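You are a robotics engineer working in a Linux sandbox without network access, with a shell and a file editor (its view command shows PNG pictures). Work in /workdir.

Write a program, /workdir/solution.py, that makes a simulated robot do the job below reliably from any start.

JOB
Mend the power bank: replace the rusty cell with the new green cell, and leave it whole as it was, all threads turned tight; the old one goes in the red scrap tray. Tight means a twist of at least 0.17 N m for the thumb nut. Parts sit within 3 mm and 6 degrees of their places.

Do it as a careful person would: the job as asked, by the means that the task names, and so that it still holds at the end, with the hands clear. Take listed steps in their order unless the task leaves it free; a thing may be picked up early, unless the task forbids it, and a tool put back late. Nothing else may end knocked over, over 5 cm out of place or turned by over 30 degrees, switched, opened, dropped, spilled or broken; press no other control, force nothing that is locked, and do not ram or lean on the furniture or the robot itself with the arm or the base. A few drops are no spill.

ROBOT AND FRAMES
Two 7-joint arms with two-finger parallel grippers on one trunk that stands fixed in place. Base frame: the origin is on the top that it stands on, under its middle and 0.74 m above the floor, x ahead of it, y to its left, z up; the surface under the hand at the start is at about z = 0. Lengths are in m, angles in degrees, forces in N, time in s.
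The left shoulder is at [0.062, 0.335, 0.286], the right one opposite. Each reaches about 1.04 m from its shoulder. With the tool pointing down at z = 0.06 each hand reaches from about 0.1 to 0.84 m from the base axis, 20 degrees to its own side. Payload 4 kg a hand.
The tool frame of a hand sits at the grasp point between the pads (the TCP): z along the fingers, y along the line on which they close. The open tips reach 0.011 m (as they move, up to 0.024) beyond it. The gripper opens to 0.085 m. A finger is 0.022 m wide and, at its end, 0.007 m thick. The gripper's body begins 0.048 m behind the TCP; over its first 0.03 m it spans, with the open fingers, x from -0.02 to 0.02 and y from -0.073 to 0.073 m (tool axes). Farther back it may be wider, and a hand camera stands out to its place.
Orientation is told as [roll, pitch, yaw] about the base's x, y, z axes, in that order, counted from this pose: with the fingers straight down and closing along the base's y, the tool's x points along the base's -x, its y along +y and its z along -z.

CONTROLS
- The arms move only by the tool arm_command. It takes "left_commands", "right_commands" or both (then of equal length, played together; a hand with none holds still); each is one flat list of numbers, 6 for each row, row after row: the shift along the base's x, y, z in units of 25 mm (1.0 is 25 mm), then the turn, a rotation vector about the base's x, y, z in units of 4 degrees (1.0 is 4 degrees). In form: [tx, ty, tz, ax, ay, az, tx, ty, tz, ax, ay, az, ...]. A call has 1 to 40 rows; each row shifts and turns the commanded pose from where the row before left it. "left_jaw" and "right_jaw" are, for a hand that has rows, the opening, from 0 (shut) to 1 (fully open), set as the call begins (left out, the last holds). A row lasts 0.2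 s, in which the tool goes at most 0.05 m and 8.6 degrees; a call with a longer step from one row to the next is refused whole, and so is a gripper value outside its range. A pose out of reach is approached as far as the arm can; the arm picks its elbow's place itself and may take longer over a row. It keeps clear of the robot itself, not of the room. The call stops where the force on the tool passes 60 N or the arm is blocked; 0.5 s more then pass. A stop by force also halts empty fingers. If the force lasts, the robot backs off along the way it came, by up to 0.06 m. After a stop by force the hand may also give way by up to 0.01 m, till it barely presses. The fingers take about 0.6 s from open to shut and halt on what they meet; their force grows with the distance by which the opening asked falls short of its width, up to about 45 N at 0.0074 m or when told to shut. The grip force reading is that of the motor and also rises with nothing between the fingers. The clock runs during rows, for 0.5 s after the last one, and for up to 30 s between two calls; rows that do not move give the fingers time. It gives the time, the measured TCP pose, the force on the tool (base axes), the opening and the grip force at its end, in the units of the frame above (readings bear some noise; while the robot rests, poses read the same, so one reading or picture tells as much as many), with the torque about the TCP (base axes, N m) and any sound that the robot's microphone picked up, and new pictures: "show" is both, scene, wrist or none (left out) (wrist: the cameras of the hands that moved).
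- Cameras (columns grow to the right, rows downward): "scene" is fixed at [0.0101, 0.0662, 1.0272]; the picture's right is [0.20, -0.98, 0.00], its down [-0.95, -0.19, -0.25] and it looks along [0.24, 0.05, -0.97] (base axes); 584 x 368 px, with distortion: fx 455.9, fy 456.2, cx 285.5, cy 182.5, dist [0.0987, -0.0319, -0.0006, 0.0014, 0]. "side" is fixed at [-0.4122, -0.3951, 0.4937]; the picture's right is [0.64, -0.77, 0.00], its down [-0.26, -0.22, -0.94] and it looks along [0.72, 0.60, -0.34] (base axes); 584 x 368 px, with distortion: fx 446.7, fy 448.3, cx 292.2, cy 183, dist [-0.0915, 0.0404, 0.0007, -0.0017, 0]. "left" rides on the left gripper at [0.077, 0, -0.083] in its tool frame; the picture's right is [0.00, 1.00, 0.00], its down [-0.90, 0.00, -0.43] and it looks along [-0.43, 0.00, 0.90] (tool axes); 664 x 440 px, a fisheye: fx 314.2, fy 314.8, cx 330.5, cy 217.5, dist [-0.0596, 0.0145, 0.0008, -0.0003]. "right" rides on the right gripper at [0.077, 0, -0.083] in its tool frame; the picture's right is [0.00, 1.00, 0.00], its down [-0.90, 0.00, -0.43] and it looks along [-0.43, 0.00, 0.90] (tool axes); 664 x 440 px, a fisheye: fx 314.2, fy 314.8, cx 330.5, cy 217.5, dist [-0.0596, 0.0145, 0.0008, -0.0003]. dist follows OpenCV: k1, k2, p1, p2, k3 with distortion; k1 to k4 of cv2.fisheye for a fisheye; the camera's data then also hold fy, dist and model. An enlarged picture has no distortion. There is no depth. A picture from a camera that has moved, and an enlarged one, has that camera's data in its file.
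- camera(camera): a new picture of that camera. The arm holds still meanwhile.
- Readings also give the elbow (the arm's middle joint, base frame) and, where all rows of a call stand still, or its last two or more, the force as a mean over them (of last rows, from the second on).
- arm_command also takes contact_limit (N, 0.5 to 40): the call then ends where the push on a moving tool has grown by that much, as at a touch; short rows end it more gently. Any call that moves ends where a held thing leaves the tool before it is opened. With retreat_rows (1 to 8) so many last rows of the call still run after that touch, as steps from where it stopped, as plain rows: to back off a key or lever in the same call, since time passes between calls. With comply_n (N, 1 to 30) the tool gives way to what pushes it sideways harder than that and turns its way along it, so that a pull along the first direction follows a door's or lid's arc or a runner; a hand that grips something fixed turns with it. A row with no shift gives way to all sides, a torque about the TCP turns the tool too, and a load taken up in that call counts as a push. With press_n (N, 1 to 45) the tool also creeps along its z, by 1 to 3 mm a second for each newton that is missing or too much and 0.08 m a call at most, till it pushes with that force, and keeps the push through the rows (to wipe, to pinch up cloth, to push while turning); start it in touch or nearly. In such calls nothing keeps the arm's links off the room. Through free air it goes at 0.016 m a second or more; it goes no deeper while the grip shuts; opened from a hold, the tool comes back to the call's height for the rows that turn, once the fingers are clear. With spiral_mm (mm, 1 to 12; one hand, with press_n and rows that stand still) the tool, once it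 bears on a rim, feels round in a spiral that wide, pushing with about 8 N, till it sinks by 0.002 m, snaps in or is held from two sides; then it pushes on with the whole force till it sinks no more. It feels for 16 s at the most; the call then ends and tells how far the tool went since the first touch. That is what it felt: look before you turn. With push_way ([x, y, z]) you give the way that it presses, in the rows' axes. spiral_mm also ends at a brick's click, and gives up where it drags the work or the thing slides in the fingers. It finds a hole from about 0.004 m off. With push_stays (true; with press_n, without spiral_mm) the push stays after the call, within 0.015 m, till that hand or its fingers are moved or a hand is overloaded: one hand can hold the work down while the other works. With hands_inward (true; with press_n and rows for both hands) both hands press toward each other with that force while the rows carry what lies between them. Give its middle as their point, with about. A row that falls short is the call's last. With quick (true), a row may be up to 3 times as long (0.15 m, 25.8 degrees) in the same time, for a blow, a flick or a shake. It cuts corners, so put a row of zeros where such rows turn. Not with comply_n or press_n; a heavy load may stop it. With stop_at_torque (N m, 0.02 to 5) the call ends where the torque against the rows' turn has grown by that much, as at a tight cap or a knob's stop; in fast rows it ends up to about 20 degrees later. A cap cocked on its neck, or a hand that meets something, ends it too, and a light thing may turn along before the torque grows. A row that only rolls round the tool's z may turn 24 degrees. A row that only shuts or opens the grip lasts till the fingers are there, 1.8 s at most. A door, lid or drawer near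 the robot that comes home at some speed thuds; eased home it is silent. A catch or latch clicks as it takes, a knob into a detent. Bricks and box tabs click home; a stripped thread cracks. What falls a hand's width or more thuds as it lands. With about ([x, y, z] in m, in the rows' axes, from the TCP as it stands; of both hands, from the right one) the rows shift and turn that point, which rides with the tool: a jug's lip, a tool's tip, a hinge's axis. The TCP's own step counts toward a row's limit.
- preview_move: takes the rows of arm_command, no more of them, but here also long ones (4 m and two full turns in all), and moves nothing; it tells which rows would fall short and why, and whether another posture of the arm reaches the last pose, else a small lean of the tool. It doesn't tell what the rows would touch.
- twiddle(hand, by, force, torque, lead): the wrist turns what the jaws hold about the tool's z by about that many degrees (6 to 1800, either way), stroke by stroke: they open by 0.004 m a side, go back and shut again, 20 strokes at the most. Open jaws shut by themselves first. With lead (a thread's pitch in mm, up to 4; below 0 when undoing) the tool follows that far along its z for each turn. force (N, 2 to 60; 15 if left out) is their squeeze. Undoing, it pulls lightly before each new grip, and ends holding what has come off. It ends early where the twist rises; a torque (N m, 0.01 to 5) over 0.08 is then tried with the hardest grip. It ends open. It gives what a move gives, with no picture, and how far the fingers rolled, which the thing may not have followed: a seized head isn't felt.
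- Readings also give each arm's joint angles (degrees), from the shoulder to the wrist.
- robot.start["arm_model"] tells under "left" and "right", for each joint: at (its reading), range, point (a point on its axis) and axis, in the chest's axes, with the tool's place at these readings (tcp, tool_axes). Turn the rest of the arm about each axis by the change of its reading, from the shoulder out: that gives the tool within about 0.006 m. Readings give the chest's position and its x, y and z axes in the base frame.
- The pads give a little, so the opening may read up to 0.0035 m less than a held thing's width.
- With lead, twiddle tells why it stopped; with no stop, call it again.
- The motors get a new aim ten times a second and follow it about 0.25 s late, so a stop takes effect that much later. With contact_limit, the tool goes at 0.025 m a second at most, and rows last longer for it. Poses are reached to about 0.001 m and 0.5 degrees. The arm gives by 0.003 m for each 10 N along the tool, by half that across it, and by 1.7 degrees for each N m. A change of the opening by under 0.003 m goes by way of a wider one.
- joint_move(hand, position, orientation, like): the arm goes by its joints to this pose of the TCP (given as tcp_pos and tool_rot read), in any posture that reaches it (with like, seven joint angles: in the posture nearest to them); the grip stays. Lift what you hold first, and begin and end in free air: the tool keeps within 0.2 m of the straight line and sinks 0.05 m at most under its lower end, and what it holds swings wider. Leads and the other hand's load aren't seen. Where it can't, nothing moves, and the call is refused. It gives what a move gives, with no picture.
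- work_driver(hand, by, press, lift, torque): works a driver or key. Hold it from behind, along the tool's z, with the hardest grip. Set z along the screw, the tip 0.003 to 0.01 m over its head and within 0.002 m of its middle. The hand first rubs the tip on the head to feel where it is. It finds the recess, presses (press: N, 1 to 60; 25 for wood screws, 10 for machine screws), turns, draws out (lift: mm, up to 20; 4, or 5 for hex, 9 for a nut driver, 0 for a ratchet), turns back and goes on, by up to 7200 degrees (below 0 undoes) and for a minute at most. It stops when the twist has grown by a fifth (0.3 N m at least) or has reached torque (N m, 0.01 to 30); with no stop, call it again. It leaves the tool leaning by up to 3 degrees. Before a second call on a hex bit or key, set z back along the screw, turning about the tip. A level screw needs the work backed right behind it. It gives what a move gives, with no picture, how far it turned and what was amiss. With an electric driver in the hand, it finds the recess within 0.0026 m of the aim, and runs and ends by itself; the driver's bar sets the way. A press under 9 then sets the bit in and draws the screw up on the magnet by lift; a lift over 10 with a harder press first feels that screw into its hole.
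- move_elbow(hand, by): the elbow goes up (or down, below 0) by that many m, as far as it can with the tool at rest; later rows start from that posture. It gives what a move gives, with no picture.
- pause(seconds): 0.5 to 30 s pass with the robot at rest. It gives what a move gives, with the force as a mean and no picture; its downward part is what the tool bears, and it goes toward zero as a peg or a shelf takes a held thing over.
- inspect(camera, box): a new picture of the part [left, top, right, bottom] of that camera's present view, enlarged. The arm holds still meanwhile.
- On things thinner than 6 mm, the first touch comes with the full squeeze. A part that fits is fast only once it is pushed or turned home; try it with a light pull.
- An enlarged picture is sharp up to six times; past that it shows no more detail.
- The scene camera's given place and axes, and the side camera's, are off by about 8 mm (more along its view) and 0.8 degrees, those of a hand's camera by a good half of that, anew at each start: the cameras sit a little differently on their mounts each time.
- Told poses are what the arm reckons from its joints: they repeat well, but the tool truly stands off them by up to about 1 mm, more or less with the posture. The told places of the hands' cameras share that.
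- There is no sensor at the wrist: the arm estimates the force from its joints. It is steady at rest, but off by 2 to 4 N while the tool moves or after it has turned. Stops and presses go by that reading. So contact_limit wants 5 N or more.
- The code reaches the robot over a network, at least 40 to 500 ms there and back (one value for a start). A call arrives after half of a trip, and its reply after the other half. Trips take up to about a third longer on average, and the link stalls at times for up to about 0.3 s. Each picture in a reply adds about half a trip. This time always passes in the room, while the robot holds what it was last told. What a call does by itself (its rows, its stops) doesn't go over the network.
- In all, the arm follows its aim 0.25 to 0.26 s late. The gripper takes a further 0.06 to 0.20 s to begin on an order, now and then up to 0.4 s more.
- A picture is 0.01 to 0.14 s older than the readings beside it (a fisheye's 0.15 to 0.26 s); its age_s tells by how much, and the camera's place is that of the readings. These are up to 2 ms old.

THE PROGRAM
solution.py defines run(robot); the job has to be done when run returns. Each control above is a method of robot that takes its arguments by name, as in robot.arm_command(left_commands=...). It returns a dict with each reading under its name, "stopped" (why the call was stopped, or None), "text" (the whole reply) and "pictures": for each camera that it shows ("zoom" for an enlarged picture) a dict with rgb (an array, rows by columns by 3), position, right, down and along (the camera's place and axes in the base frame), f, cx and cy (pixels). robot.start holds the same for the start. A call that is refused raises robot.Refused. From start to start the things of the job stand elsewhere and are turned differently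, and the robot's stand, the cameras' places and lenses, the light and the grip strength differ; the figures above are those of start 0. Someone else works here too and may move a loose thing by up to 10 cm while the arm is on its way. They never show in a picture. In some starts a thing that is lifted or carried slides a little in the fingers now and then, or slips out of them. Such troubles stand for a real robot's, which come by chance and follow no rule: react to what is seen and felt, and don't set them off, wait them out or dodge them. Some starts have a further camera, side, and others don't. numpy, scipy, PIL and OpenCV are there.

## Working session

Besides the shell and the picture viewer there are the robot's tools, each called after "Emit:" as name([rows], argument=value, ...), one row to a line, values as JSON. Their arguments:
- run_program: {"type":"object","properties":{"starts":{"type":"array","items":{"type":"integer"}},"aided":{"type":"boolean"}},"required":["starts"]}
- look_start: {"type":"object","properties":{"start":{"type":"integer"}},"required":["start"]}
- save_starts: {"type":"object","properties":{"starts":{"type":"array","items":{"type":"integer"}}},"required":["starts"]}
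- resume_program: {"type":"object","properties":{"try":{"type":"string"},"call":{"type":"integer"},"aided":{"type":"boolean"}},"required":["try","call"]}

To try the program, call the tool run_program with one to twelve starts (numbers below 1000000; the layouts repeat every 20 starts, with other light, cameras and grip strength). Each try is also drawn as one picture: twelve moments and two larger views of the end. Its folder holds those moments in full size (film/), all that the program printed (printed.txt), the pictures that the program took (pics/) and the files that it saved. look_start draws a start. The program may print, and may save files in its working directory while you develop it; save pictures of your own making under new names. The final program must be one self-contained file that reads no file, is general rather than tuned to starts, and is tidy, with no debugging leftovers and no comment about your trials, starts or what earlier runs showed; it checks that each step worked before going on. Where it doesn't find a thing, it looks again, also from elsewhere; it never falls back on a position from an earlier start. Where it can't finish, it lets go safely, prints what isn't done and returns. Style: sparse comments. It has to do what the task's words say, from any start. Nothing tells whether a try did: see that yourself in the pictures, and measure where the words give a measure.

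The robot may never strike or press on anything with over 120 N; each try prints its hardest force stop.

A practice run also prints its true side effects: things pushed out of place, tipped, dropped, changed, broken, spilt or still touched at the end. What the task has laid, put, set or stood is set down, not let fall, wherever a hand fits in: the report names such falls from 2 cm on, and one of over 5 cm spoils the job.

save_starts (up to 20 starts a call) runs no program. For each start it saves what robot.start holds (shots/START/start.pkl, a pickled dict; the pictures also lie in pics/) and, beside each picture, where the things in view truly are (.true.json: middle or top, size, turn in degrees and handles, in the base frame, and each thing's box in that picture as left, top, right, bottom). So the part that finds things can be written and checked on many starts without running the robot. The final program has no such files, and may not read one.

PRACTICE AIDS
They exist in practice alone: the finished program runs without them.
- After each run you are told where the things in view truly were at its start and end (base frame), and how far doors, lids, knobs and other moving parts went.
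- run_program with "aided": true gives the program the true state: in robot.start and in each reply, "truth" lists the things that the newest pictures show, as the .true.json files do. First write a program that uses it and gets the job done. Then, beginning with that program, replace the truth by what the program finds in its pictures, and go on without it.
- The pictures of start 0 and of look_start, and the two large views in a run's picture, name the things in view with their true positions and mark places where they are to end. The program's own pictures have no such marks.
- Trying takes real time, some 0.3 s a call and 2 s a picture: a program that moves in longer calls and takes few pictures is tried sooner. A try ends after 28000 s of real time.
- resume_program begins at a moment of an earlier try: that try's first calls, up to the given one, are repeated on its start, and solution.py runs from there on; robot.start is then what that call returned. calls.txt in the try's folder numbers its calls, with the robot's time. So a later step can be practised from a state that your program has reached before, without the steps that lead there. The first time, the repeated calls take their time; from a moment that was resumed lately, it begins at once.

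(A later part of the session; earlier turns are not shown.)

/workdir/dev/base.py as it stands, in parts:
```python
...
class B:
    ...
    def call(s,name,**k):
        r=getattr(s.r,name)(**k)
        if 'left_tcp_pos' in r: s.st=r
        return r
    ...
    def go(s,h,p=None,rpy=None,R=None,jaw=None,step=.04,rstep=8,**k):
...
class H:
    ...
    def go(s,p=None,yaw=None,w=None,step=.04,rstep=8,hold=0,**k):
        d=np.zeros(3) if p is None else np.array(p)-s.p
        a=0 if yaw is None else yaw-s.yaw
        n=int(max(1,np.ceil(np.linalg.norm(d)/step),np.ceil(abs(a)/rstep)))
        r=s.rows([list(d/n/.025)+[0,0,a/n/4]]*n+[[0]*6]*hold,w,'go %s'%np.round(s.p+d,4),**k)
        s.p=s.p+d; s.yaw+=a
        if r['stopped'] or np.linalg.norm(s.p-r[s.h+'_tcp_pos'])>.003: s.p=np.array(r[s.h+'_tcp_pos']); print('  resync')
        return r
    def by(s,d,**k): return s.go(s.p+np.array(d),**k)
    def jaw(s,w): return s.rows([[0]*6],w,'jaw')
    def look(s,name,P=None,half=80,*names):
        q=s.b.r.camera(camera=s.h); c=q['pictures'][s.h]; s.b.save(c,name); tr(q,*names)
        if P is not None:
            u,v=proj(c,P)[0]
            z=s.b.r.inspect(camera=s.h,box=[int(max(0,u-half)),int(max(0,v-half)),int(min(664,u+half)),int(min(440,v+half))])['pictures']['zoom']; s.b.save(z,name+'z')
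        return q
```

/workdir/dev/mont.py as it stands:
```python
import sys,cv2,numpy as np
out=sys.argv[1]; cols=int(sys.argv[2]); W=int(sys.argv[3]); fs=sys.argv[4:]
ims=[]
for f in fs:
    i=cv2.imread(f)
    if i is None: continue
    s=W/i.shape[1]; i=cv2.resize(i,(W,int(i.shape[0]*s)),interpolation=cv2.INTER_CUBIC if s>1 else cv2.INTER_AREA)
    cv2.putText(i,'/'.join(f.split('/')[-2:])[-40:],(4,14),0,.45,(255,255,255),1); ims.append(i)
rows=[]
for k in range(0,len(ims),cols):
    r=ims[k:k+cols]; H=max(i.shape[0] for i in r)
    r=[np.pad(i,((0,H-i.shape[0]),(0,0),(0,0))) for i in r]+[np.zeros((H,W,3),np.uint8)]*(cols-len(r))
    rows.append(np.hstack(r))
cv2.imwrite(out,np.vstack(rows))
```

```bash
cd /workdir; d=$(ls -d runs/* | tail -1); echo $d; cat $d/printed.txt | cut -c1-200 | grep -v "green cell"; tail -n 1 $d/calls.txt; cd $d;  python3 ../../dev/mont.py ../../pics/a.png 4 480 hpz.png b0z.png b1z.png b2z.png bpz.png c0z.png c1z.png c2z.png c4z.png t0z.png e0z.png e1z.png e2z.png g0z.png g2z.png s2.png
```

```text
runs/007_start3
go [0.228 0.06  0.098] t 266.7 [0.2281, 0.061, 0.0973] [0.0, -0.5, -89.8] F [0.3, 1.7, -0.6] w 0.0605 0.0 [78, 32, 15, 108, -12, 42, 35]  
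jaw t 268.4 [0.2282, 0.0611, 0.0973] [0.0, -0.5, -90.3] F [0.0, 1.3, 0.8] w 0.0439 33.5 [78, 32, 16, 108, -12, 42, 34]  
go [0.228 0.06  0.168] t 270.8 [0.2284, 0.0613, 0.1686] [0.0, -0.5, -90.2] F [0.6, 2.4, -2.3] w 0.0439 33.2 [78, 25, 17, 103, -8, 54, 31]  
go [ 0.42 -0.06  0.17] t 272.6 [0.4203, -0.0589, 0.1699] [-0.1, -0.5, -90.3] F [1.0, 2.8, -2.6] w 0.0439 33.4 [50, 28, 19, 98, -10, 56, 62]  
go [ 0.42  -0.06   0.055] t 273.8 [0.4204, -0.0589, 0.0554] [0.0, -0.5, -90.3] F [-0.8, 1.3, -1.9] w 0.0439 33.0 [48, 39, 16, 105, -16, 39, 67]  
go [ 0.42 -0.06  0.04] t 275.2 [0.4206, -0.059, 0.0457] [0.0, -0.6, -90.3] F [2.2, 0.2, -0.9] w 0.0439 33.0 [48, 40, 16, 105, -16, 37, 67] stopped in row 1 (right hand): the force on the tool changed 
  resync
jaw t 276.2 [0.4206, -0.059, 0.0456] [0.1, -0.5, -90.2] F [1.1, -0.3, 0.4] w 0.0598 0.0 [48, 40, 16, 105, -16, 37, 67]  
go [ 0.4206 -0.059   0.0857] t 277.0 [0.4196, -0.0588, 0.0854] [0.1, -0.4, -90.2] F [0.4, 1.2, -1.2] w 0.0598 0.0 [49, 36, 17, 104, -14, 43, 66]  
   T yellow hood [0.42, -0.061, 0.023] [0.16, 0.044, 0.046] -90.0 0 [0.0, 0.047]
go [ 0.4206 -0.059   0.1657] t 278.8 [0.4204, -0.0592, 0.1657] [-0.1, -0.5, -89.8] F [2.3, 0.8, 0.8] w 0.0598 0.1 [50, 28, 18, 98, -10, 56, 63]  
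go [0.228 0.06  0.15 ] t 280.7 [0.2278, 0.0597, 0.1499] [-0.1, -0.6, -89.8] F [2.1, -0.4, 1.4] w 0.0299 0.0 [79, 27, 17, 104, -10, 51, 33]  
   T blue contact board [0.228, 0.059, 0.087] [0.148, 0.028, 0.012] -89.0 0 [0.081, 0.094]
go [0.228 0.06  0.109] t 283.3 [0.2277, 0.0592, 0.1091] [-0.2, -0.6, -89.8] F [0.3, -0.7, -1.7] w 0.0299 0.0 [77, 31, 15, 107, -11, 44, 34]  
jaw t 284.5 [0.2276, 0.0591, 0.1087] [-0.2, -0.5, -89.8] F [-0.3, -1.9, -2.7] w 0.016 21.6 [77, 31, 15, 107, -11, 44, 34]  
   T blue contact board [0.227, 0.059, 0.087] [0.148, 0.028, 0.012] -90.0 1 [0.081, 0.094]
go [0.228 0.06  0.149] t 287.1 [0.2276, 0.06, 0.1489] [-0.2, -0.5, -89.8] F [1.5, -2.7, -2.3] w 0.016 22.2 [78, 27, 16, 104, -9, 51, 32]  
   T blue contact board [0.227, 0.06, 0.127] [0.148, 0.028, 0.012] -90.0 1 [0.121, 0.133]
s1 [259, 162, 359, 262] {'position': array([0.5892, 0.6789, 0.3463]), 'right': array([-0.8841,  0.4672,  0.    ]), 'down': array([ 0.1213,  0.2295, -0.9657]), 'along': array([-0.4512, -0.8538, -0.2596
go [ 0.325 -0.035  0.15 ] t 289.1 [0.3245, -0.0354, 0.1501] [-0.3, -0.5, -89.8] F [-0.1, -1.8, -3.3] w 0.016 22.2 [62, 24, 18, 110, -9, 49, 52]  
go [ 0.325 -0.035  0.04 ] t 290.3 [0.3243, -0.0353, 0.0402] [-0.1, -0.5, -89.8] F [-0.8, 0.6, -1.2] w 0.016 21.7 [58, 36, 14, 116, -16, 30, 58]  
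go [ 0.325 -0.035  0.02 ] t 291.6 [0.3245, -0.0355, 0.0304] [-0.2, -0.5, -89.8] F [0.7, -1.6, 3.4] w 0.016 22.1 [57, 38, 13, 116, -16, 29, 58] stopped in row 1 (right hand): the force on the tool chan
  resync
jaw t 292.8 [0.3245, -0.0355, 0.0303] [-0.2, -0.5, -89.8] F [2.0, -1.2, 0.7] w 0.0299 0.1 [57, 38, 13, 116, -16, 29, 58]  
go [ 0.3245 -0.0355  0.0704] t 293.8 [0.3242, -0.036, 0.0711] [-0.1, -0.5, -89.8] F [1.8, -2.5, -0.2] w 0.0299 0.1 [59, 32, 15, 115, -14, 35, 56]  
   T blue contact board [0.324, -0.035, 0.006] [0.148, 0.028, 0.012] -90.0 0 [0.0, 0.013]
go [ 0.325 -0.035  0.15 ] t 295.4 [0.3251, -0.0346, 0.1507] [-0.1, -0.4, -89.8] F [1.4, -0.7, 0.0] w 0.0299 0.1 [61, 24, 18, 110, -9, 48, 51]  
go [0.228 0.06  0.15 ] t 296.8 [0.2274, 0.0603, 0.1501] [0.0, -0.6, -89.8] F [1.3, -1.2, 0.2] w 0.0354 0.0 [78, 27, 16, 104, -9, 51, 32]  
   T rusty cell [0.228, 0.059, 0.049] [0.018, 0.018, 0.065] -90.0 0 [0.016, 0.081]
go [0.27 0.06 0.15] t 300.3 [0.2708, 0.0603, 0.1501] [-0.2, -0.7, 0.0] F [1.3, -0.7, -0.2] w 0.0354 0.1 [58, 28, -6, 101, 5, 51, 114]  
go [0.228 0.06  0.15 ] t 303.7 [0.2281, 0.0602, 0.1504] [-0.3, -0.5, -90.1] F [-0.8, -2.6, 1.6] w 0.0354 0.0 [78, 27, 17, 104, -10, 51, 33]  
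go [0.228 0.06  0.087] t 307.1 [0.2288, 0.0598, 0.0871] [-0.3, -0.5, -90.1] F [0.6, 0.9, 1.2] w 0.0354 0.0 [76, 33, 14, 108, -12, 41, 35]  
jaw t 308.6 [0.2288, 0.0598, 0.0875] [-0.3, -0.5, -90.0] F [0.4, 0.4, 1.4] w 0.0184 24.1 [76, 33, 14, 108, -12, 41, 35]  
   T rusty cell [0.228, 0.059, 0.049] [0.018, 0.018, 0.065] -90.0 1 [0.016, 0.081]
go [0.228 0.06  0.091] t 310.2 [0.2283, 0.06, 0.091] [-0.3, -0.5, -90.1] F [1.2, 1.6, -1.0] w 0.0184 23.2 [76, 33, 14, 108, -12, 41, 35]  
go [0.228 0.06  0.095] t 311.4 [0.2282, 0.0601, 0.0947] [-0.3, -0.5, -90.0] F [1.3, -0.2, -1.4] w 0.0184 23.8 [76, 32, 14, 108, -12, 42, 34]  
go [0.228 0.06  0.099] t 312.6 [0.2281, 0.0598, 0.0991] [-0.3, -0.5, -90.0] F [3.3, 0.4, -0.3] w 0.0184 24.0 [77, 32, 14, 108, -11, 43, 34]  
go [0.228 0.06  0.144] t 315.4 [0.2285, 0.0601, 0.1442] [-0.3, -0.4, -90.0] F [0.3, -0.8, 0.9] w 0.0184 23.5 [79, 27, 17, 105, -10, 50, 33]  
   T rusty cell [0.228, 0.06, 0.105] [0.018, 0.018, 0.065] -90.0 1 [0.073, 0.138]
s2 [269, 183, 349, 263] {'position': array([0.5892, 0.6789, 0.3463]), 'right': array([-0.8841,  0.4672,  0.    ]), 'down': array([ 0.1213,  0.2295, -0.9657]), 'along': array([-0.4512, -0.8538, -0.2596
go [0.228 0.06  0.184] t 316.9 [0.2285, 0.0601, 0.1837] [-0.3, -0.5, -90.1] F [1.1, -0.6, 1.2] w 0.0184 24.2 [79, 24, 17, 101, -8, 57, 32]  
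go [ 0.32 -0.19  0.18] t 318.9 [0.3198, -0.19, 0.1798] [-0.3, -0.4, -90.1] F [1.2, 0.9, -1.8] w 0.0184 24.1 [52, 9, 27, 124, -5, 48, 68]  
go [ 0.32  -0.19   0.085] t 320.1 [0.3199, -0.1905, 0.0847] [-0.3, -0.5, -90.1] F [3.7, 2.9, -0.1] w 0.0184 24.0 [46, 23, 22, 132, -17, 28, 80]  
go [ 0.32 -0.19  0.06] t 321.5 [0.3197, -0.1901, 0.0752] [-0.3, -0.5, -90.0] F [-0.3, -0.7, 1.4] w 0.0184 23.7 [44, 24, 21, 133, -18, 26, 81] stopped in row 1 (right hand): the force on the tool chang
  resync
jaw t 322.9 [0.3196, -0.1901, 0.0752] [-0.3, -0.5, -90.0] F [-0.5, -0.3, 0.8] w 0.0354 0.0 [44, 24, 21, 133, -18, 26, 81]  
go [ 0.3197 -0.1901  0.1152] t 323.8 [0.3199, -0.1897, 0.1149] [-0.2, -0.4, -90.1] F [0.0, -1.4, 0.2] w 0.0354 0.1 [48, 18, 25, 130, -13, 34, 76]  
   T rusty cell [0.318, -0.19, 0.037] [0.018, 0.018, 0.065] -90.0 0 [0.004, 0.069]
go [ 0.3197 -0.1901  0.1652] t 325.1 [0.3201, -0.1904, 0.1649] [-0.2, -0.4, -90.1] F [-1.9, -1.5, -0.9] w 0.0354 0.1 [51, 11, 27, 126, -6, 45, 70]  
go [0.228 0.06  0.15 ] t 327.9 [0.2287, 0.0594, 0.1497] [-0.3, -0.5, -90.0] F [-1.8, -0.4, 0.5] w 0.0354 0.1 [80, 27, 19, 104, -11, 51, 34]  
go [ 0.228 -0.005  0.135] t 329.4 [0.2287, -0.0055, 0.1343] [-0.3, -0.4, -90.0] F [-1.1, -0.5, -1.4] w 0.0354 0.1 [76, 22, 18, 116, -10, 44, 38]  
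go [0.27 0.06 0.15] t 333.6 [0.2701, 0.0594, 0.1485] [-0.2, -0.6, -0.1] F [-2.1, -0.1, -0.1] w 0.0354 0.0 [59, 28, -4, 101, 3, 51, 115]  
go [0.353 0.054 0.15 ] t 337.0 [0.3523, 0.0533, 0.1483] [-0.5, -0.5, -90.1] F [-1.6, -2.3, 0.4] w 0.0354 0.1 [65, 34, 20, 93, -13, 57, 49]  
go [0.353 0.054 0.071] t 338.4 [0.3529, 0.0538, 0.0694] [-0.3, -0.5, -90.0] F [-0.6, -1.2, 1.2] w 0.0354 0.0 [64, 41, 18, 97, -16, 45, 52]  
jaw t 339.4 [0.3525, 0.0537, 0.0705] [-0.2, -0.4, -90.0] F [-0.9, 0.1, -0.3] w 0.0184 23.7 [64, 40, 18, 97, -16, 45, 52]  
go [0.353 0.054 0.18 ] t 341.0 [0.3528, 0.0534, 0.1793] [-0.2, -0.5, -90.0] F [0.2, 0.3, -0.1] w 0.0184 24.1 [65, 31, 20, 90, -11, 61, 48]  
go [0.228 0.06  0.15 ] t 342.4 [0.2281, 0.0594, 0.1483] [-0.2, -0.4, -90.0] F [-2.2, -2.2, -0.7] w 0.0184 23.7 [80, 27, 19, 105, -11, 51, 34]  
215 342.7 s inspect
```

View /workdir/pics/a.png

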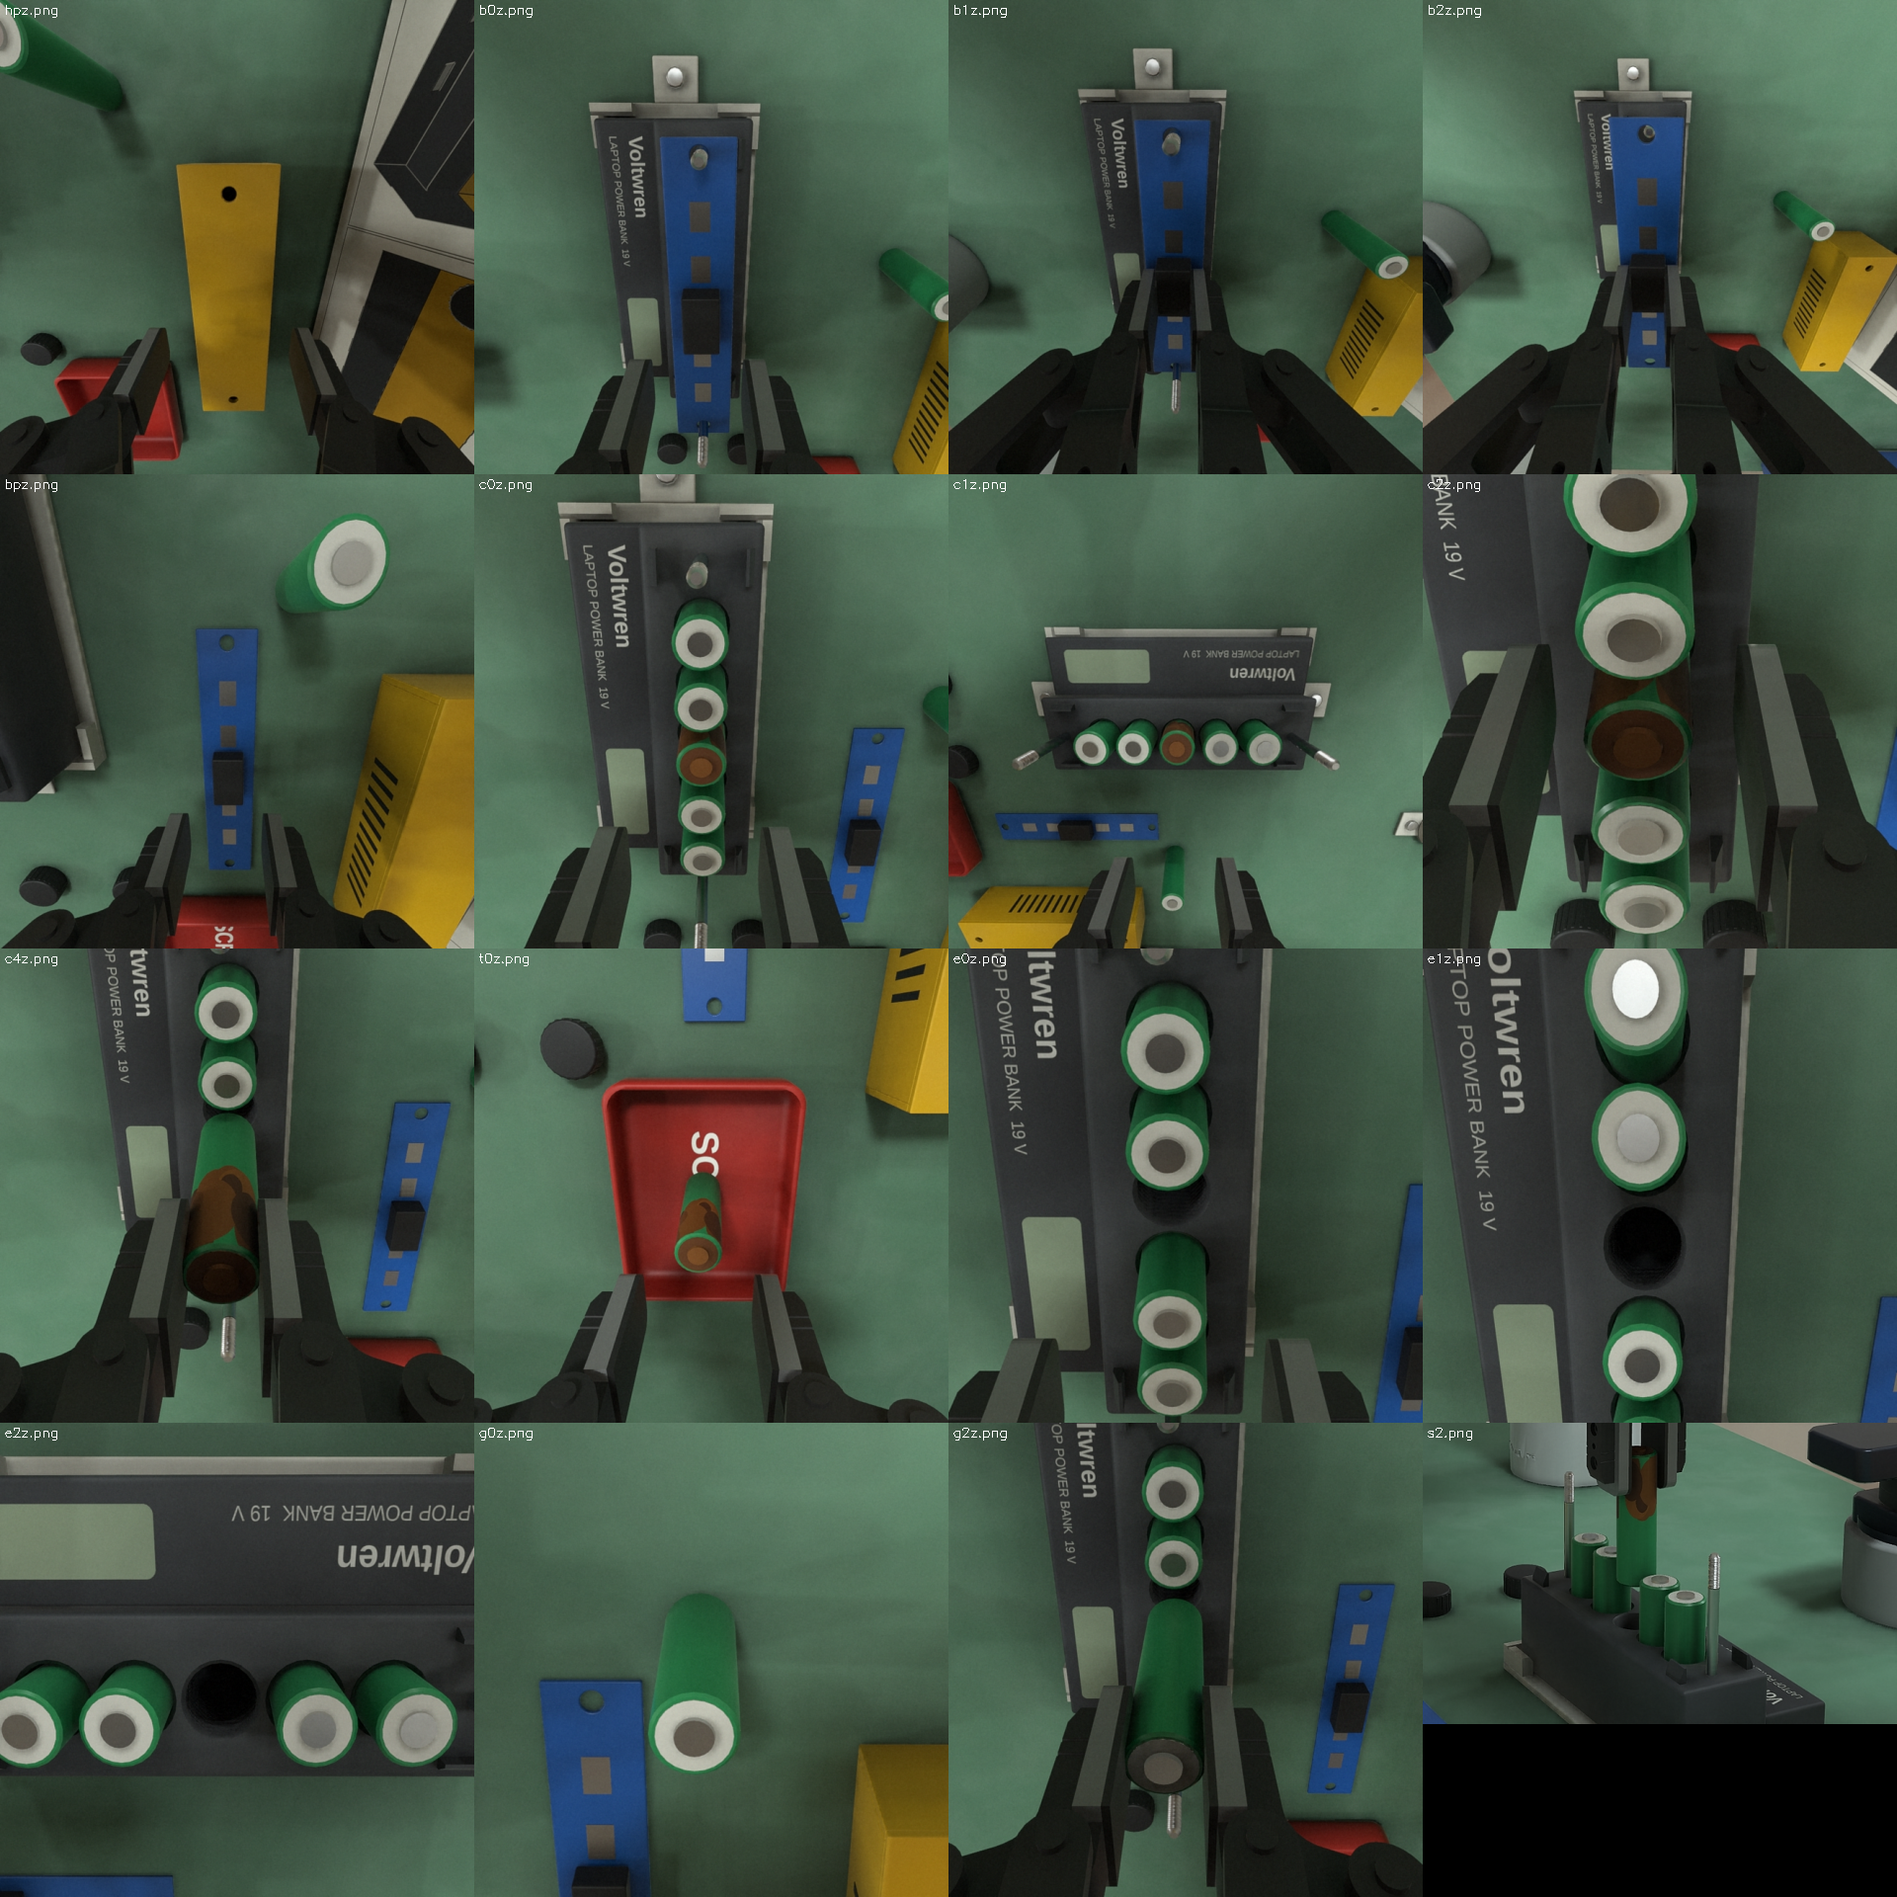

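```bash
cd /workdir; cat dev/base.py > solution.py; cat >> solution.py <<'EOF'
def run(robot):
    b=B(robot); h=H(b,'right')
    h.p=np.array([.228,.06,.15]); h.yaw=-90; h.quiet=True
    def trial(tag,c,offs,z0,z1,lim=8):
        for o in offs:
            h.go([c[0]+o[0]/1000,c[1]+o[1]/1000,z0]); p=b.st['right_tcp_pos']
            r=h.go([c[0]+o[0]/1000,c[1]+o[1]/1000,z1],contact_limit=lim)
            print(tag,o,'from',p,'to',r['right_tcp_pos'],r['right_contact_force'],'STOP' if r['stopped'] else '',r.get('heard',''))
            if o!=(0,0): h.by([0,0,z0-h.p[2]],step=.02)
    trial('cell',(.228,.0595),[(1.5,0),(0,1.5),(-2.5,0),(0,-2.5),(3.5,0)],.13,.11)
    trial('cell',(.228,.0595),[(0,0)],.13,.08)
    h.jaw(.03); h.by([0,0,.07]); h.look('c0',[.228,.07,.081],140,'cell','bank')
    h.go([.3245,-.0355,.15]); h.go([.3245,-.0355,.0306]); h.jaw(.010); h.go([.3245,-.0355,.15]); h.go([.228,.0595,.15])
    h.look('b0',[.228,.08,.125],200,'board')
    trial('board',(.228,.0595),[(1,0),(0,1),(-2,0),(0,-2),(3,0)],.143,.122)
    trial('board',(.228,.0595),[(0,0)],.143,.10)
    h.jaw(.03); h.by([0,0,.05]); h.look('b1',[.228,.08,.085],160,'board','bank')
    h.go([.4205,-.0605,.17],w=.06); h.go([.4205,-.0605,.046]); h.jaw(.036); h.go([.4205,-.0605,.17]); h.go([.228,.0595,.17])
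    h.look('h0',[.228,.1,.17],200,'hood')
    trial('hood',(.228,.0595),[(1,0),(0,1),(-2,0),(0,-2),(3,0)],.125,.095)
    trial('hood',(.228,.0595),[(0,0)],.125,.09)
    h.jaw(.06); h.by([0,0,.06]); h.look('h1',[.228,.1,.1],160,'hood','bank')
    h.go([.199,-.121,.16],w=.04); h.go([.199,-.121,.0255]); h.jaw(.02); h.go([.199,-.121,.17]); h.go([.228,-.0085,.165])
    h.look('n0',[.228,-.0085,.13],80,'nut')
    trial('nut',(.228,-.0085),[(1,0),(0,1),(-2,0),(0,-2),(3,0)],.14,.12,6)
    trial('nut',(.228,-.0085),[(0,0)],.14,.12,6)
    h.look('n1',[.228,-.0085,.11],80,'nut')
EOF
```

```text
(no output)
```

Emit:
resume_program(try="007_start3", call=215, aided=true)

```text
start 3: the program ran to its end; ended at 454 s after 103 calls; force stops 0; side effects: pb nut is still touched; picture: runs/008_start3/film.png
truly, at the start (base frame, m): green cell middle [0.353, 0.054, 0.033], turned -60.0 degrees; yellow hood middle [0.228, 0.06, 0.075], turned -90.0 degrees; thumb nut middle [0.228, 0.128, 0.105], turned -90.0 degrees; thumb nut middle [0.228, -0.008, 0.105], turned -90.0 degrees; scrap top [0.318, -0.19, 0.004], turned -90.0 degrees; leaflet middle [0.587, 0.03, 0.133], turned -93.0 degrees; ring binder middle [0.588, -0.49, 0.159], turned -90.0 degrees; red scrap tray middle [0.318, -0.19, 0.012], turned -90.0 degrees; power bank middle [0.212, 0.06, 0.056], turned -90.0 degrees; magnifying glass middle [0.618, 0.48, 0.009], turned -65.0 degrees
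truly, at the end (base frame, m): green cell middle [0.228, 0.059, 0.049], turned -59.0 degrees; yellow hood middle [0.228, 0.059, 0.075], turned -90.0 degrees; thumb nut middle [0.26, -0.121, 0.007], turned -102.0 degrees; thumb nut middle [0.228, -0.008, 0.11], turned -91.0 degrees; rusty cell middle [0.32, -0.19, 0.037], turned -90.0 degrees; scrap top [0.32, -0.193, 0.004], turned -90.0 degrees; power bank middle [0.212, 0.06, 0.056], turned -90.0 degrees; red scrap tray middle [0.32, -0.193, 0.012], turned -90.0 degrees; leaflet middle [0.587, 0.03, 0.133], turned -93.0 degrees; magnifying glass middle [0.618, 0.48, 0.009], turned -65.0 degrees
97, 0.1231] [-0.2, -0.4, 6.2]  
board (0, 1) from [0.2279, 0.0606, 0.1424] to [0.2283, 0.0603, 0.124] [-1.1, -1.4, 5.1]  
board (-2, 0) from [0.2259, 0.0593, 0.1423] to [0.2266, 0.0594, 0.1241] [1.6, -0.3, 5.5]  
  resync
board (0, -2) from [0.228, 0.0578, 0.1431] to [0.2286, 0.0582, 0.1242] [1.4, -1.2, 0.3] STOP 
  resync
board (3, 0) from [0.2305, 0.0591, 0.1427] to [0.2305, 0.0588, 0.1396] [-1.5, -2.0, 0.5] STOP 
  resync
board (0, 0) from [0.2275, 0.0595, 0.1426] to [0.2283, 0.0597, 0.1129] [-1.0, 0.7, -0.3] STOP 
   T blue contact board [0.228, 0.06, 0.087] [0.148, 0.028, 0.012] -90.0 0 [0.081, 0.094]
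   T power bank [0.211, 0.059, 0.056] [0.16, 0.076, 0.104] -90.0 0 [0.004, 0.108]
   T yellow hood [0.226, 0.06, 0.147] [0.16, 0.044, 0.046] -90.0 0 [0.124, 0.17]
  resync
hood (1, 0) from [0.2278, 0.0597, 0.1249] to [0.2281, 0.0592, 0.098] [-1.8, -1.6, -2.7] STOP 
  resync
hood (0, 1) from [0.2284, 0.061, 0.1249] to [0.2275, 0.0608, 0.0981] [-0.9, -0.7, 1.5] STOP 
  resync
hood (-2, 0) from [0.2263, 0.0599, 0.1245] to [0.2273, 0.0599, 0.0981] [-1.7, 0.3, 1.0] STOP 
  resync
hood (0, -2) from [0.2278, 0.0573, 0.1253] to [0.2272, 0.057, 0.1101] [1.2, -2.6, 3.6] STOP 
  resync
hood (3, 0) from [0.2308, 0.0595, 0.1248] to [0.2307, 0.0602, 0.11] [-0.4, -2.3, 0.4] STOP 
  resync
hood (0, 0) from [0.2278, 0.059, 0.1253] to [0.2282, 0.059, 0.098] [0.7, -1.7, -0.6] STOP 
   T yellow hood [0.228, 0.059, 0.075] [0.16, 0.044, 0.046] -90.0 0 [0.052, 0.099]
   T power bank [0.212, 0.06, 0.056] [0.16, 0.076, 0.104] -90.0 0 [0.004, 0.108]
   T thumb nut [0.26, -0.121, 0.007] [0.025, 0.025, 0.013] -102.0 0 [0.0, 0.013]
   T thumb nut [0.228, -0.008, 0.146] [0.025, 0.025, 0.013] -91.0 0 [0.139, 0.152]
  resync
nut (1, 0) from [0.2291, -0.0084, 0.1399] to [0.2294, -0.008, 0.1338] [0.2, -1.4, 1.3] STOP 
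  resync
nut (0, 1) from [0.2276, -0.0082, 0.1401] to [0.228, -0.0078, 0.1327] [-1.2, -2.8, -3.4] STOP 
  resync
nut (-2, 0) from [0.2259, -0.0089, 0.1402] to [0.2265, -0.0081, 0.1337] [-1.7, -0.1, 1.0] STOP 
  resync
nut (0, -2) from [0.2273, -0.011, 0.1398] to [0.2283, -0.0109, 0.1335] [0.6, -1.9, 2.3] STOP 
  resync
nut (3, 0) from [0.2299, -0.0088, 0.1397] to [0.2301, -0.0082, 0.1335] [-2.6, -0.8, 0.5] STOP 
  resync
nut (0, 0) from [0.2276, -0.009, 0.1402] to [0.2283, -0.0087, 0.1294] [-2.2, -1.7, 0.7] STOP 
   T thumb nut [0.26, -0.121, 0.007] [0.025, 0.025, 0.013] -102.0 0 [0.0, 0.013]
   T thumb nut [0.228, -0.008, 0.11] [0.025, 0.025, 0.013] -91.0 0 [0.103, 0.116]
```

```bash
cd /workdir; d=$(ls -d runs/* | tail -1); echo $d; cat $d/printed.txt | cut -c1-200 | grep -v resync; tail -n 1 $d/calls.txt; cd $d;  python3 ../../dev/mont.py ../../pics/a.png 4 480 c0z.png b0z.png b1z.png h0z.png h1z.png n0z.png n1z.png
```

```text
runs/008_start3
cell (1.5, 0) from [0.2302, 0.0595, 0.1305] to [0.23, 0.0598, 0.1236] [-2.1, 1.3, 0.2] STOP 
cell (0, 1.5) from [0.2277, 0.0611, 0.1299] to [0.228, 0.0604, 0.1096] [1.1, -0.3, -1.0]  
cell (-2.5, 0) from [0.2253, 0.0597, 0.1299] to [0.2267, 0.0592, 0.1098] [1.5, -0.9, 2.0]  
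cell (0, -2.5) from [0.2279, 0.0571, 0.1308] to [0.2279, 0.0576, 0.1104] [2.3, 2.1, 0.3]  
cell (3.5, 0) from [0.2316, 0.0593, 0.13] to [0.2316, 0.06, 0.124] [0.6, -0.9, -1.1] STOP 
cell (0, 0) from [0.2276, 0.0586, 0.1295] to [0.2281, 0.0589, 0.0879] [0.9, -1.0, -0.2] STOP 
   T green cell [0.228, 0.104, 0.049] [0.018, 0.018, 0.065] -90.0 0 [0.016, 0.081]
   T green cell [0.228, 0.082, 0.049] [0.018, 0.018, 0.065] -90.0 0 [0.016, 0.081]
   T green cell [0.227, 0.059, 0.049] [0.018, 0.018, 0.065] -60.0 0 [0.016, 0.081]
   T green cell [0.228, 0.037, 0.049] [0.018, 0.018, 0.065] -90.0 0 [0.016, 0.081]
   T green cell [0.228, 0.015, 0.049] [0.018, 0.018, 0.065] -90.0 0 [0.016, 0.081]
   T power bank [0.211, 0.059, 0.056] [0.16, 0.076, 0.104] -90.0 0 [0.004, 0.108]
   T blue contact board [0.227, 0.06, 0.124] [0.148, 0.028, 0.012] -90.0 1 [0.117, 0.13]
board (1, 0) from [0.2285, 0.0589, 0.1424] to [0.2287, 0.0597, 0.1231] [-0.2, -0.4, 6.2]  
board (0, 1) from [0.2279, 0.0606, 0.1424] to [0.2283, 0.0603, 0.124] [-1.1, -1.4, 5.1]  
board (-2, 0) from [0.2259, 0.0593, 0.1423] to [0.2266, 0.0594, 0.1241] [1.6, -0.3, 5.5]  
board (0, -2) from [0.228, 0.0578, 0.1431] to [0.2286, 0.0582, 0.1242] [1.4, -1.2, 0.3] STOP 
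board (3, 0) from [0.2305, 0.0591, 0.1427] to [0.2305, 0.0588, 0.1396] [-1.5, -2.0, 0.5] STOP 
board (0, 0) from [0.2275, 0.0595, 0.1426] to [0.2283, 0.0597, 0.1129] [-1.0, 0.7, -0.3] STOP 
   T blue contact board [0.228, 0.06, 0.087] [0.148, 0.028, 0.012] -90.0 0 [0.081, 0.094]
   T power bank [0.211, 0.059, 0.056] [0.16, 0.076, 0.104] -90.0 0 [0.004, 0.108]
   T yellow hood [0.226, 0.06, 0.147] [0.16, 0.044, 0.046] -90.0 0 [0.124, 0.17]
hood (1, 0) from [0.2278, 0.0597, 0.1249] to [0.2281, 0.0592, 0.098] [-1.8, -1.6, -2.7] STOP 
hood (0, 1) from [0.2284, 0.061, 0.1249] to [0.2275, 0.0608, 0.0981] [-0.9, -0.7, 1.5] STOP 
hood (-2, 0) from [0.2263, 0.0599, 0.1245] to [0.2273, 0.0599, 0.0981] [-1.7, 0.3, 1.0] STOP 
hood (0, -2) from [0.2278, 0.0573, 0.1253] to [0.2272, 0.057, 0.1101] [1.2, -2.6, 3.6] STOP 
hood (3, 0) from [0.2308, 0.0595, 0.1248] to [0.2307, 0.0602, 0.11] [-0.4, -2.3, 0.4] STOP 
hood (0, 0) from [0.2278, 0.059, 0.1253] to [0.2282, 0.059, 0.098] [0.7, -1.7, -0.6] STOP 
   T yellow hood [0.228, 0.059, 0.075] [0.16, 0.044, 0.046] -90.0 0 [0.052, 0.099]
   T power bank [0.212, 0.06, 0.056] [0.16, 0.076, 0.104] -90.0 0 [0.004, 0.108]
   T thumb nut [0.26, -0.121, 0.007] [0.025, 0.025, 0.013] -102.0 0 [0.0, 0.013]
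   T thumb nut [0.228, -0.008, 0.146] [0.025, 0.025, 0.013] -91.0 0 [0.139, 0.152]
nut (1, 0) from [0.2291, -0.0084, 0.1399] to [0.2294, -0.008, 0.1338] [0.2, -1.4, 1.3] STOP 
nut (0, 1) from [0.2276, -0.0082, 0.1401] to [0.228, -0.0078, 0.1327] [-1.2, -2.8, -3.4] STOP 
nut (-2, 0) from [0.2259, -0.0089, 0.1402] to [0.2265, -0.0081, 0.1337] [-1.7, -0.1, 1.0] STOP 
nut (0, -2) from [0.2273, -0.011, 0.1398] to [0.2283, -0.0109, 0.1335] [0.6, -1.9, 2.3] STOP 
nut (3, 0) from [0.2299, -0.0088, 0.1397] to [0.2301, -0.0082, 0.1335] [-2.6, -0.8, 0.5] STOP 
nut (0, 0) from [0.2276, -0.009, 0.1402] to [0.2283, -0.0087, 0.1294] [-2.2, -1.7, 0.7] STOP 
   T thumb nut [0.26, -0.121, 0.007] [0.025, 0.025, 0.013] -102.0 0 [0.0, 0.013]
   T thumb nut [0.228, -0.008, 0.11] [0.025, 0.025, 0.013] -91.0 0 [0.103, 0.116]
318 454.0 s inspect
```

View /workdir/pics/a.png

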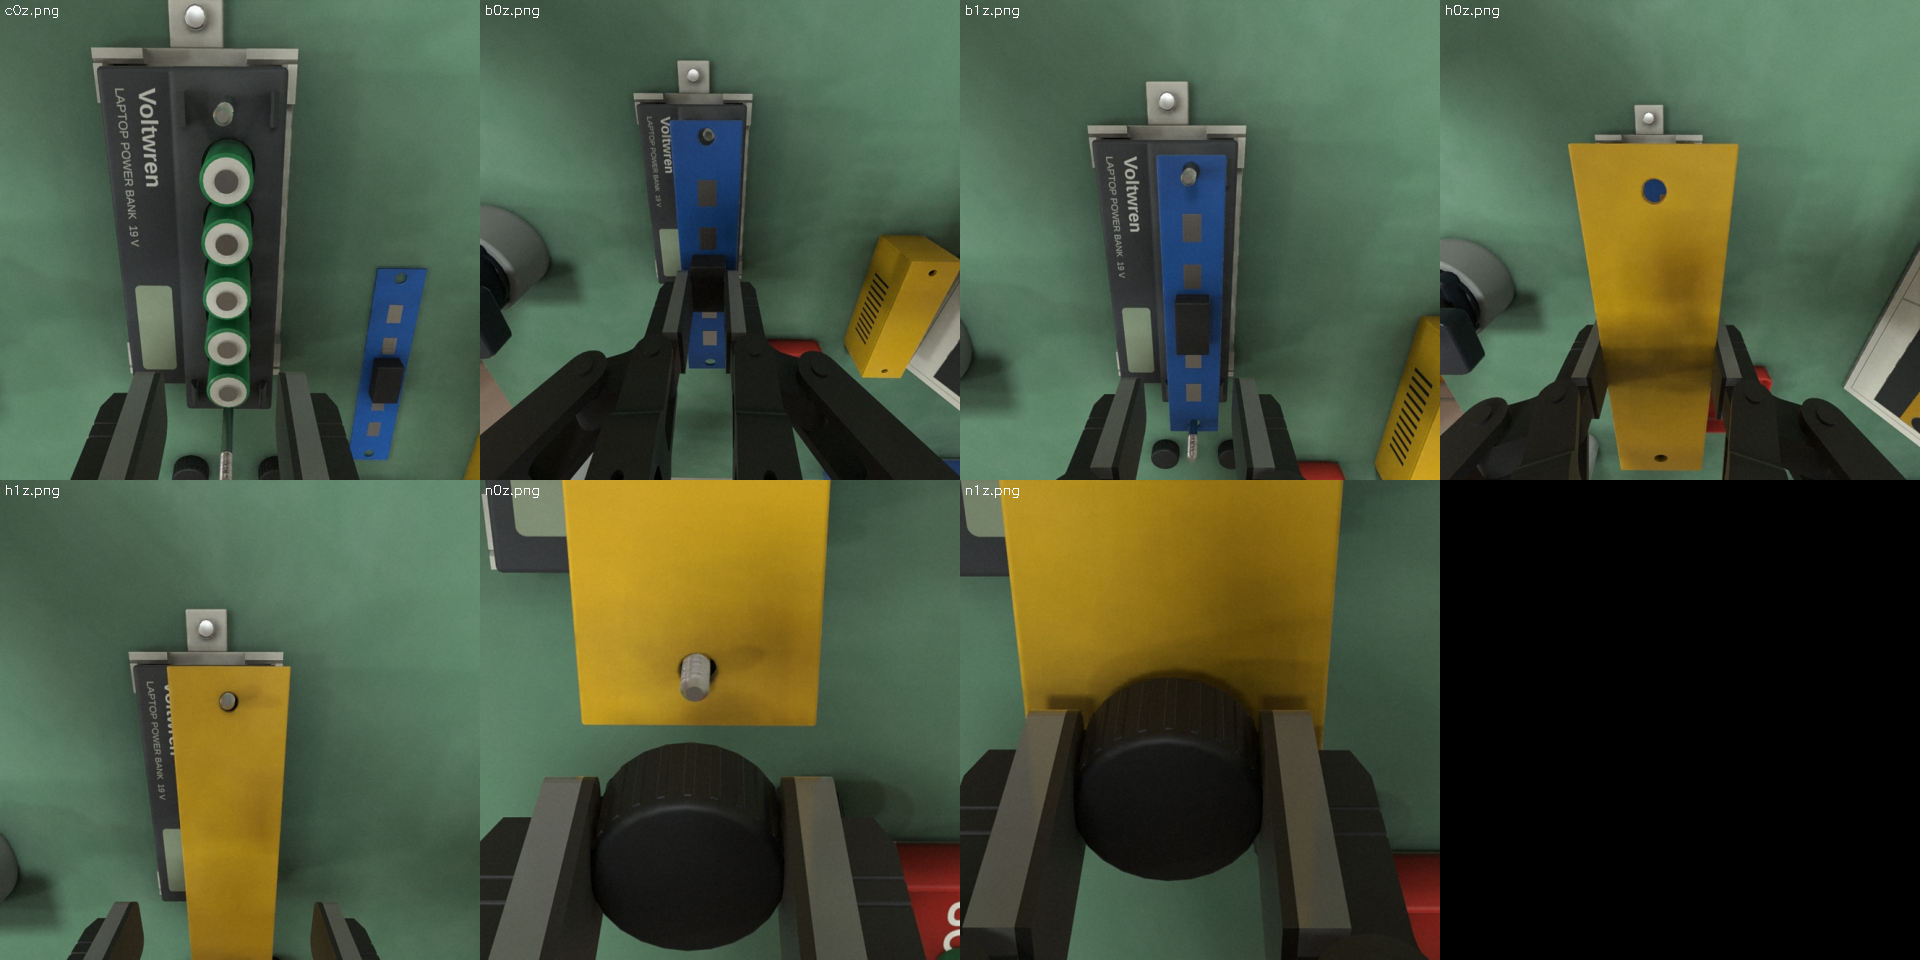

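```bash
cd /workdir; cat dev/base.py > solution.py; cat >> solution.py <<'EOF'
def run(robot):
    b=B(robot); h=H(b,'right'); h.yaw=-90; h.quiet=True
    def nut():
        q=robot.camera(camera='scene')
        return [(t['centre'],t['yaw'],t['tilt']) for t in q['truth'] if 'nut' in t['name'] and t['centre'][2]>.05]
    def mz(n=6):
        v=[b.call('pause',seconds=.5)['right_moment'][2] for i in range(n)]; return np.round([np.mean(v),np.std(v)],3)
    def st(tag): r=b.st; print(tag,'aim',np.round(h.p,4),r['right_tcp_pos'],r['right_tool_rot'][2],'F',r['right_contact_force'],'M',r['right_moment'][2],r['right_grip_width'],r['right_finger_force'],r['stopped'] or '',r.get('heard',''))
    h.go(h.p+[0,0,-.0008/3],yaw=-210,rstep=20); st('first')
    for i in range(9):
        h.jaw(.033); st('open'); h.go(yaw=30,rstep=20); st('back'); h.jaw(.021); st('shut')
        h.go(h.p+[0,0,-.0008*240/360],yaw=-210,rstep=20); st('turn'); print(nut())
    h.jaw(.033); h.go(yaw=30,rstep=20); h.jaw(0); st('hard'); print(mz())
    for i in range(23):
        h.go(yaw=h.yaw-10,rstep=10); st('step'); print('    ',mz(),nut())
EOF
```

```text
(no output)
```

Emit:
resume_program(try="008_start3", call=318, aided=true)

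```text
start 3: the program ran to its end; ended at 724 s after 239 calls; force stops 0; side effects: pb nut is still touched; picture: runs/009_start3/film.png
truly, at the start (base frame, m): green cell middle [0.353, 0.054, 0.033], turned -60.0 degrees; yellow hood middle [0.228, 0.06, 0.075], turned -90.0 degrees; thumb nut middle [0.228, 0.128, 0.105], turned -90.0 degrees; thumb nut middle [0.228, -0.008, 0.105], turned -90.0 degrees; scrap top [0.318, -0.19, 0.004], turned -90.0 degrees; leaflet middle [0.587, 0.03, 0.133], turned -93.0 degrees; ring binder middle [0.588, -0.49, 0.159], turned -90.0 degrees; red scrap tray middle [0.318, -0.19, 0.012], turned -90.0 degrees; power bank middle [0.212, 0.06, 0.056], turned -90.0 degrees; magnifying glass middle [0.618, 0.48, 0.009], turned -65.0 degrees
truly, at the end (base frame, m): green cell middle [0.229, 0.104, 0.049], turned -90.0 degrees; green cell middle [0.229, 0.082, 0.049], turned -91.0 degrees; green cell middle [0.228, 0.059, 0.049], turned -60.0 degrees; green cell middle [0.228, 0.037, 0.049], turned -90.0 degrees; green cell middle [0.228, 0.014, 0.049], turned -91.0 degrees; blue contact board middle [0.229, 0.059, 0.087], turned -90.0 degrees; yellow hood middle [0.229, 0.059, 0.075], turned -90.0 degrees; thumb nut middle [0.26, -0.121, 0.007], turned -102.0 degrees; thumb nut middle [0.229, -0.009, 0.105], turned -128.0 degrees; rusty cell middle [0.32, -0.19, 0.037], turned -90.0 degrees; scrap top [0.32, -0.193, 0.004], turned -90.0 degrees; power bank middle [0.213, 0.059, 0.056], turned -90.0 degrees; red scrap tray middle [0.32, -0.193, 0.012], turned -90.0 degrees; leaflet middle [0.587, 0.03, 0.133], turned -93.0 degrees; magnifying glass middle [0.618, 0.48, 0.009], turned -65.0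 degrees
0.009, 0.105], -121.0, 0)]
step aim [ 0.2269 -0.0074  0.1288] [0.2282, -0.0083, 0.1274] -59.6 F [-0.9, 3.9, 0.1] M 0.6 0.0248 33.4  
     [0.287 0.067] [([0.228, -0.009, 0.105], -122.0, 0)]
step aim [ 0.2269 -0.0074  0.1288] [0.2285, -0.0089, 0.1272] -69.4 F [2.2, 1.2, 1.6] M 0.53 0.0248 33.8  
     [0.243 0.096] [([0.227, -0.009, 0.105], -122.0, 0)]
step aim [ 0.2269 -0.0074  0.1288] [0.2283, -0.0093, 0.1271] -79.6 F [0.6, 0.7, -1.3] M 0.26 0.0248 33.6  
     [0.038 0.05 ] [([0.227, -0.009, 0.105], -123.0, 0)]
  resync
step aim [ 0.2282 -0.0101  0.127 ] [0.2282, -0.0101, 0.127] -89.6 F [0.0, -0.8, 1.5] M 0.31 0.0245 34.1  
     [0.118 0.056] [([0.227, -0.009, 0.105], -123.0, 0)]
step aim [ 0.2282 -0.0101  0.127 ] [0.2278, -0.0096, 0.127] -99.5 F [1.5, -0.1, 1.0] M 0.36 0.0248 33.7  
     [0.178 0.064] [([0.227, -0.009, 0.105], -124.0, 0)]
step aim [ 0.2282 -0.0101  0.127 ] [0.2277, -0.0096, 0.1271] -109.5 F [1.0, 0.6, 1.1] M 0.36 0.0245 33.6  
     [0.078 0.089] [([0.228, -0.009, 0.105], -124.0, 0)]
step aim [ 0.2282 -0.0101  0.127 ] [0.2274, -0.0099, 0.127] -119.3 F [-0.2, 0.5, 0.3] M 0.25 0.0248 33.8  
     [0.127 0.067] [([0.228, -0.009, 0.105], -125.0, 0)]
step aim [ 0.2282 -0.0101  0.127 ] [0.2272, -0.0096, 0.1269] -129.6 F [-0.1, 0.1, 0.5] M 0.35 0.0248 32.8  
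     [0.242 0.088] [([0.228, -0.009, 0.105], -125.0, 0)]
step aim [ 0.2282 -0.0101  0.127 ] [0.2272, -0.0092, 0.1269] -139.4 F [-1.5, -0.6, 1.2] M 0.22 0.0245 33.2  
     [0.24  0.057] [([0.228, -0.009, 0.105], -125.0, 0)]
step aim [ 0.2282 -0.0101  0.127 ] [0.2261, -0.0094, 0.127] -149.3 F [-3.4, 0.6, -0.4] M 0.28 0.0248 34.6  
     [0.188 0.036] [([0.228, -0.009, 0.105], -126.0, 0)]
step aim [ 0.2282 -0.0101  0.127 ] [0.2266, -0.0091, 0.1267] -159.3 F [-3.0, -1.7, -0.5] M 0.43 0.0245 34.1  
     [0.283 0.016] [([0.228, -0.009, 0.105], -126.0, 0)]
step aim [ 0.2282 -0.0101  0.127 ] [0.2267, -0.0088, 0.1271] -169.5 F [-3.7, 3.6, -1.6] M 0.27 0.0248 33.9  
     [0.103 0.039] [([0.23, -0.009, 0.105], -127.0, 1)]
step aim [ 0.2282 -0.0101  0.127 ] [0.2277, -0.0084, 0.1272] -179.8 F [-2.5, 3.2, -0.1] M 0.38 0.0248 34.2  
     [0.233 0.023] [([0.23, -0.009, 0.105], -127.0, 1)]
step aim [ 0.2282 -0.0101  0.127 ] [0.2279, -0.008, 0.1272] 170.4 F [-3.5, 2.6, 0.1] M 0.37 0.0248 33.3  
     [0.235 0.024] [([0.23, -0.009, 0.105], -127.0, 1)]
step aim [ 0.2282 -0.0101  0.127 ] [0.2277, -0.0076, 0.1271] 160.8 F [-3.7, 3.4, -0.2] M 0.48 0.0248 34.1  
     [0.343 0.073] [([0.229, -0.009, 0.105], -128.0, 0)]
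```

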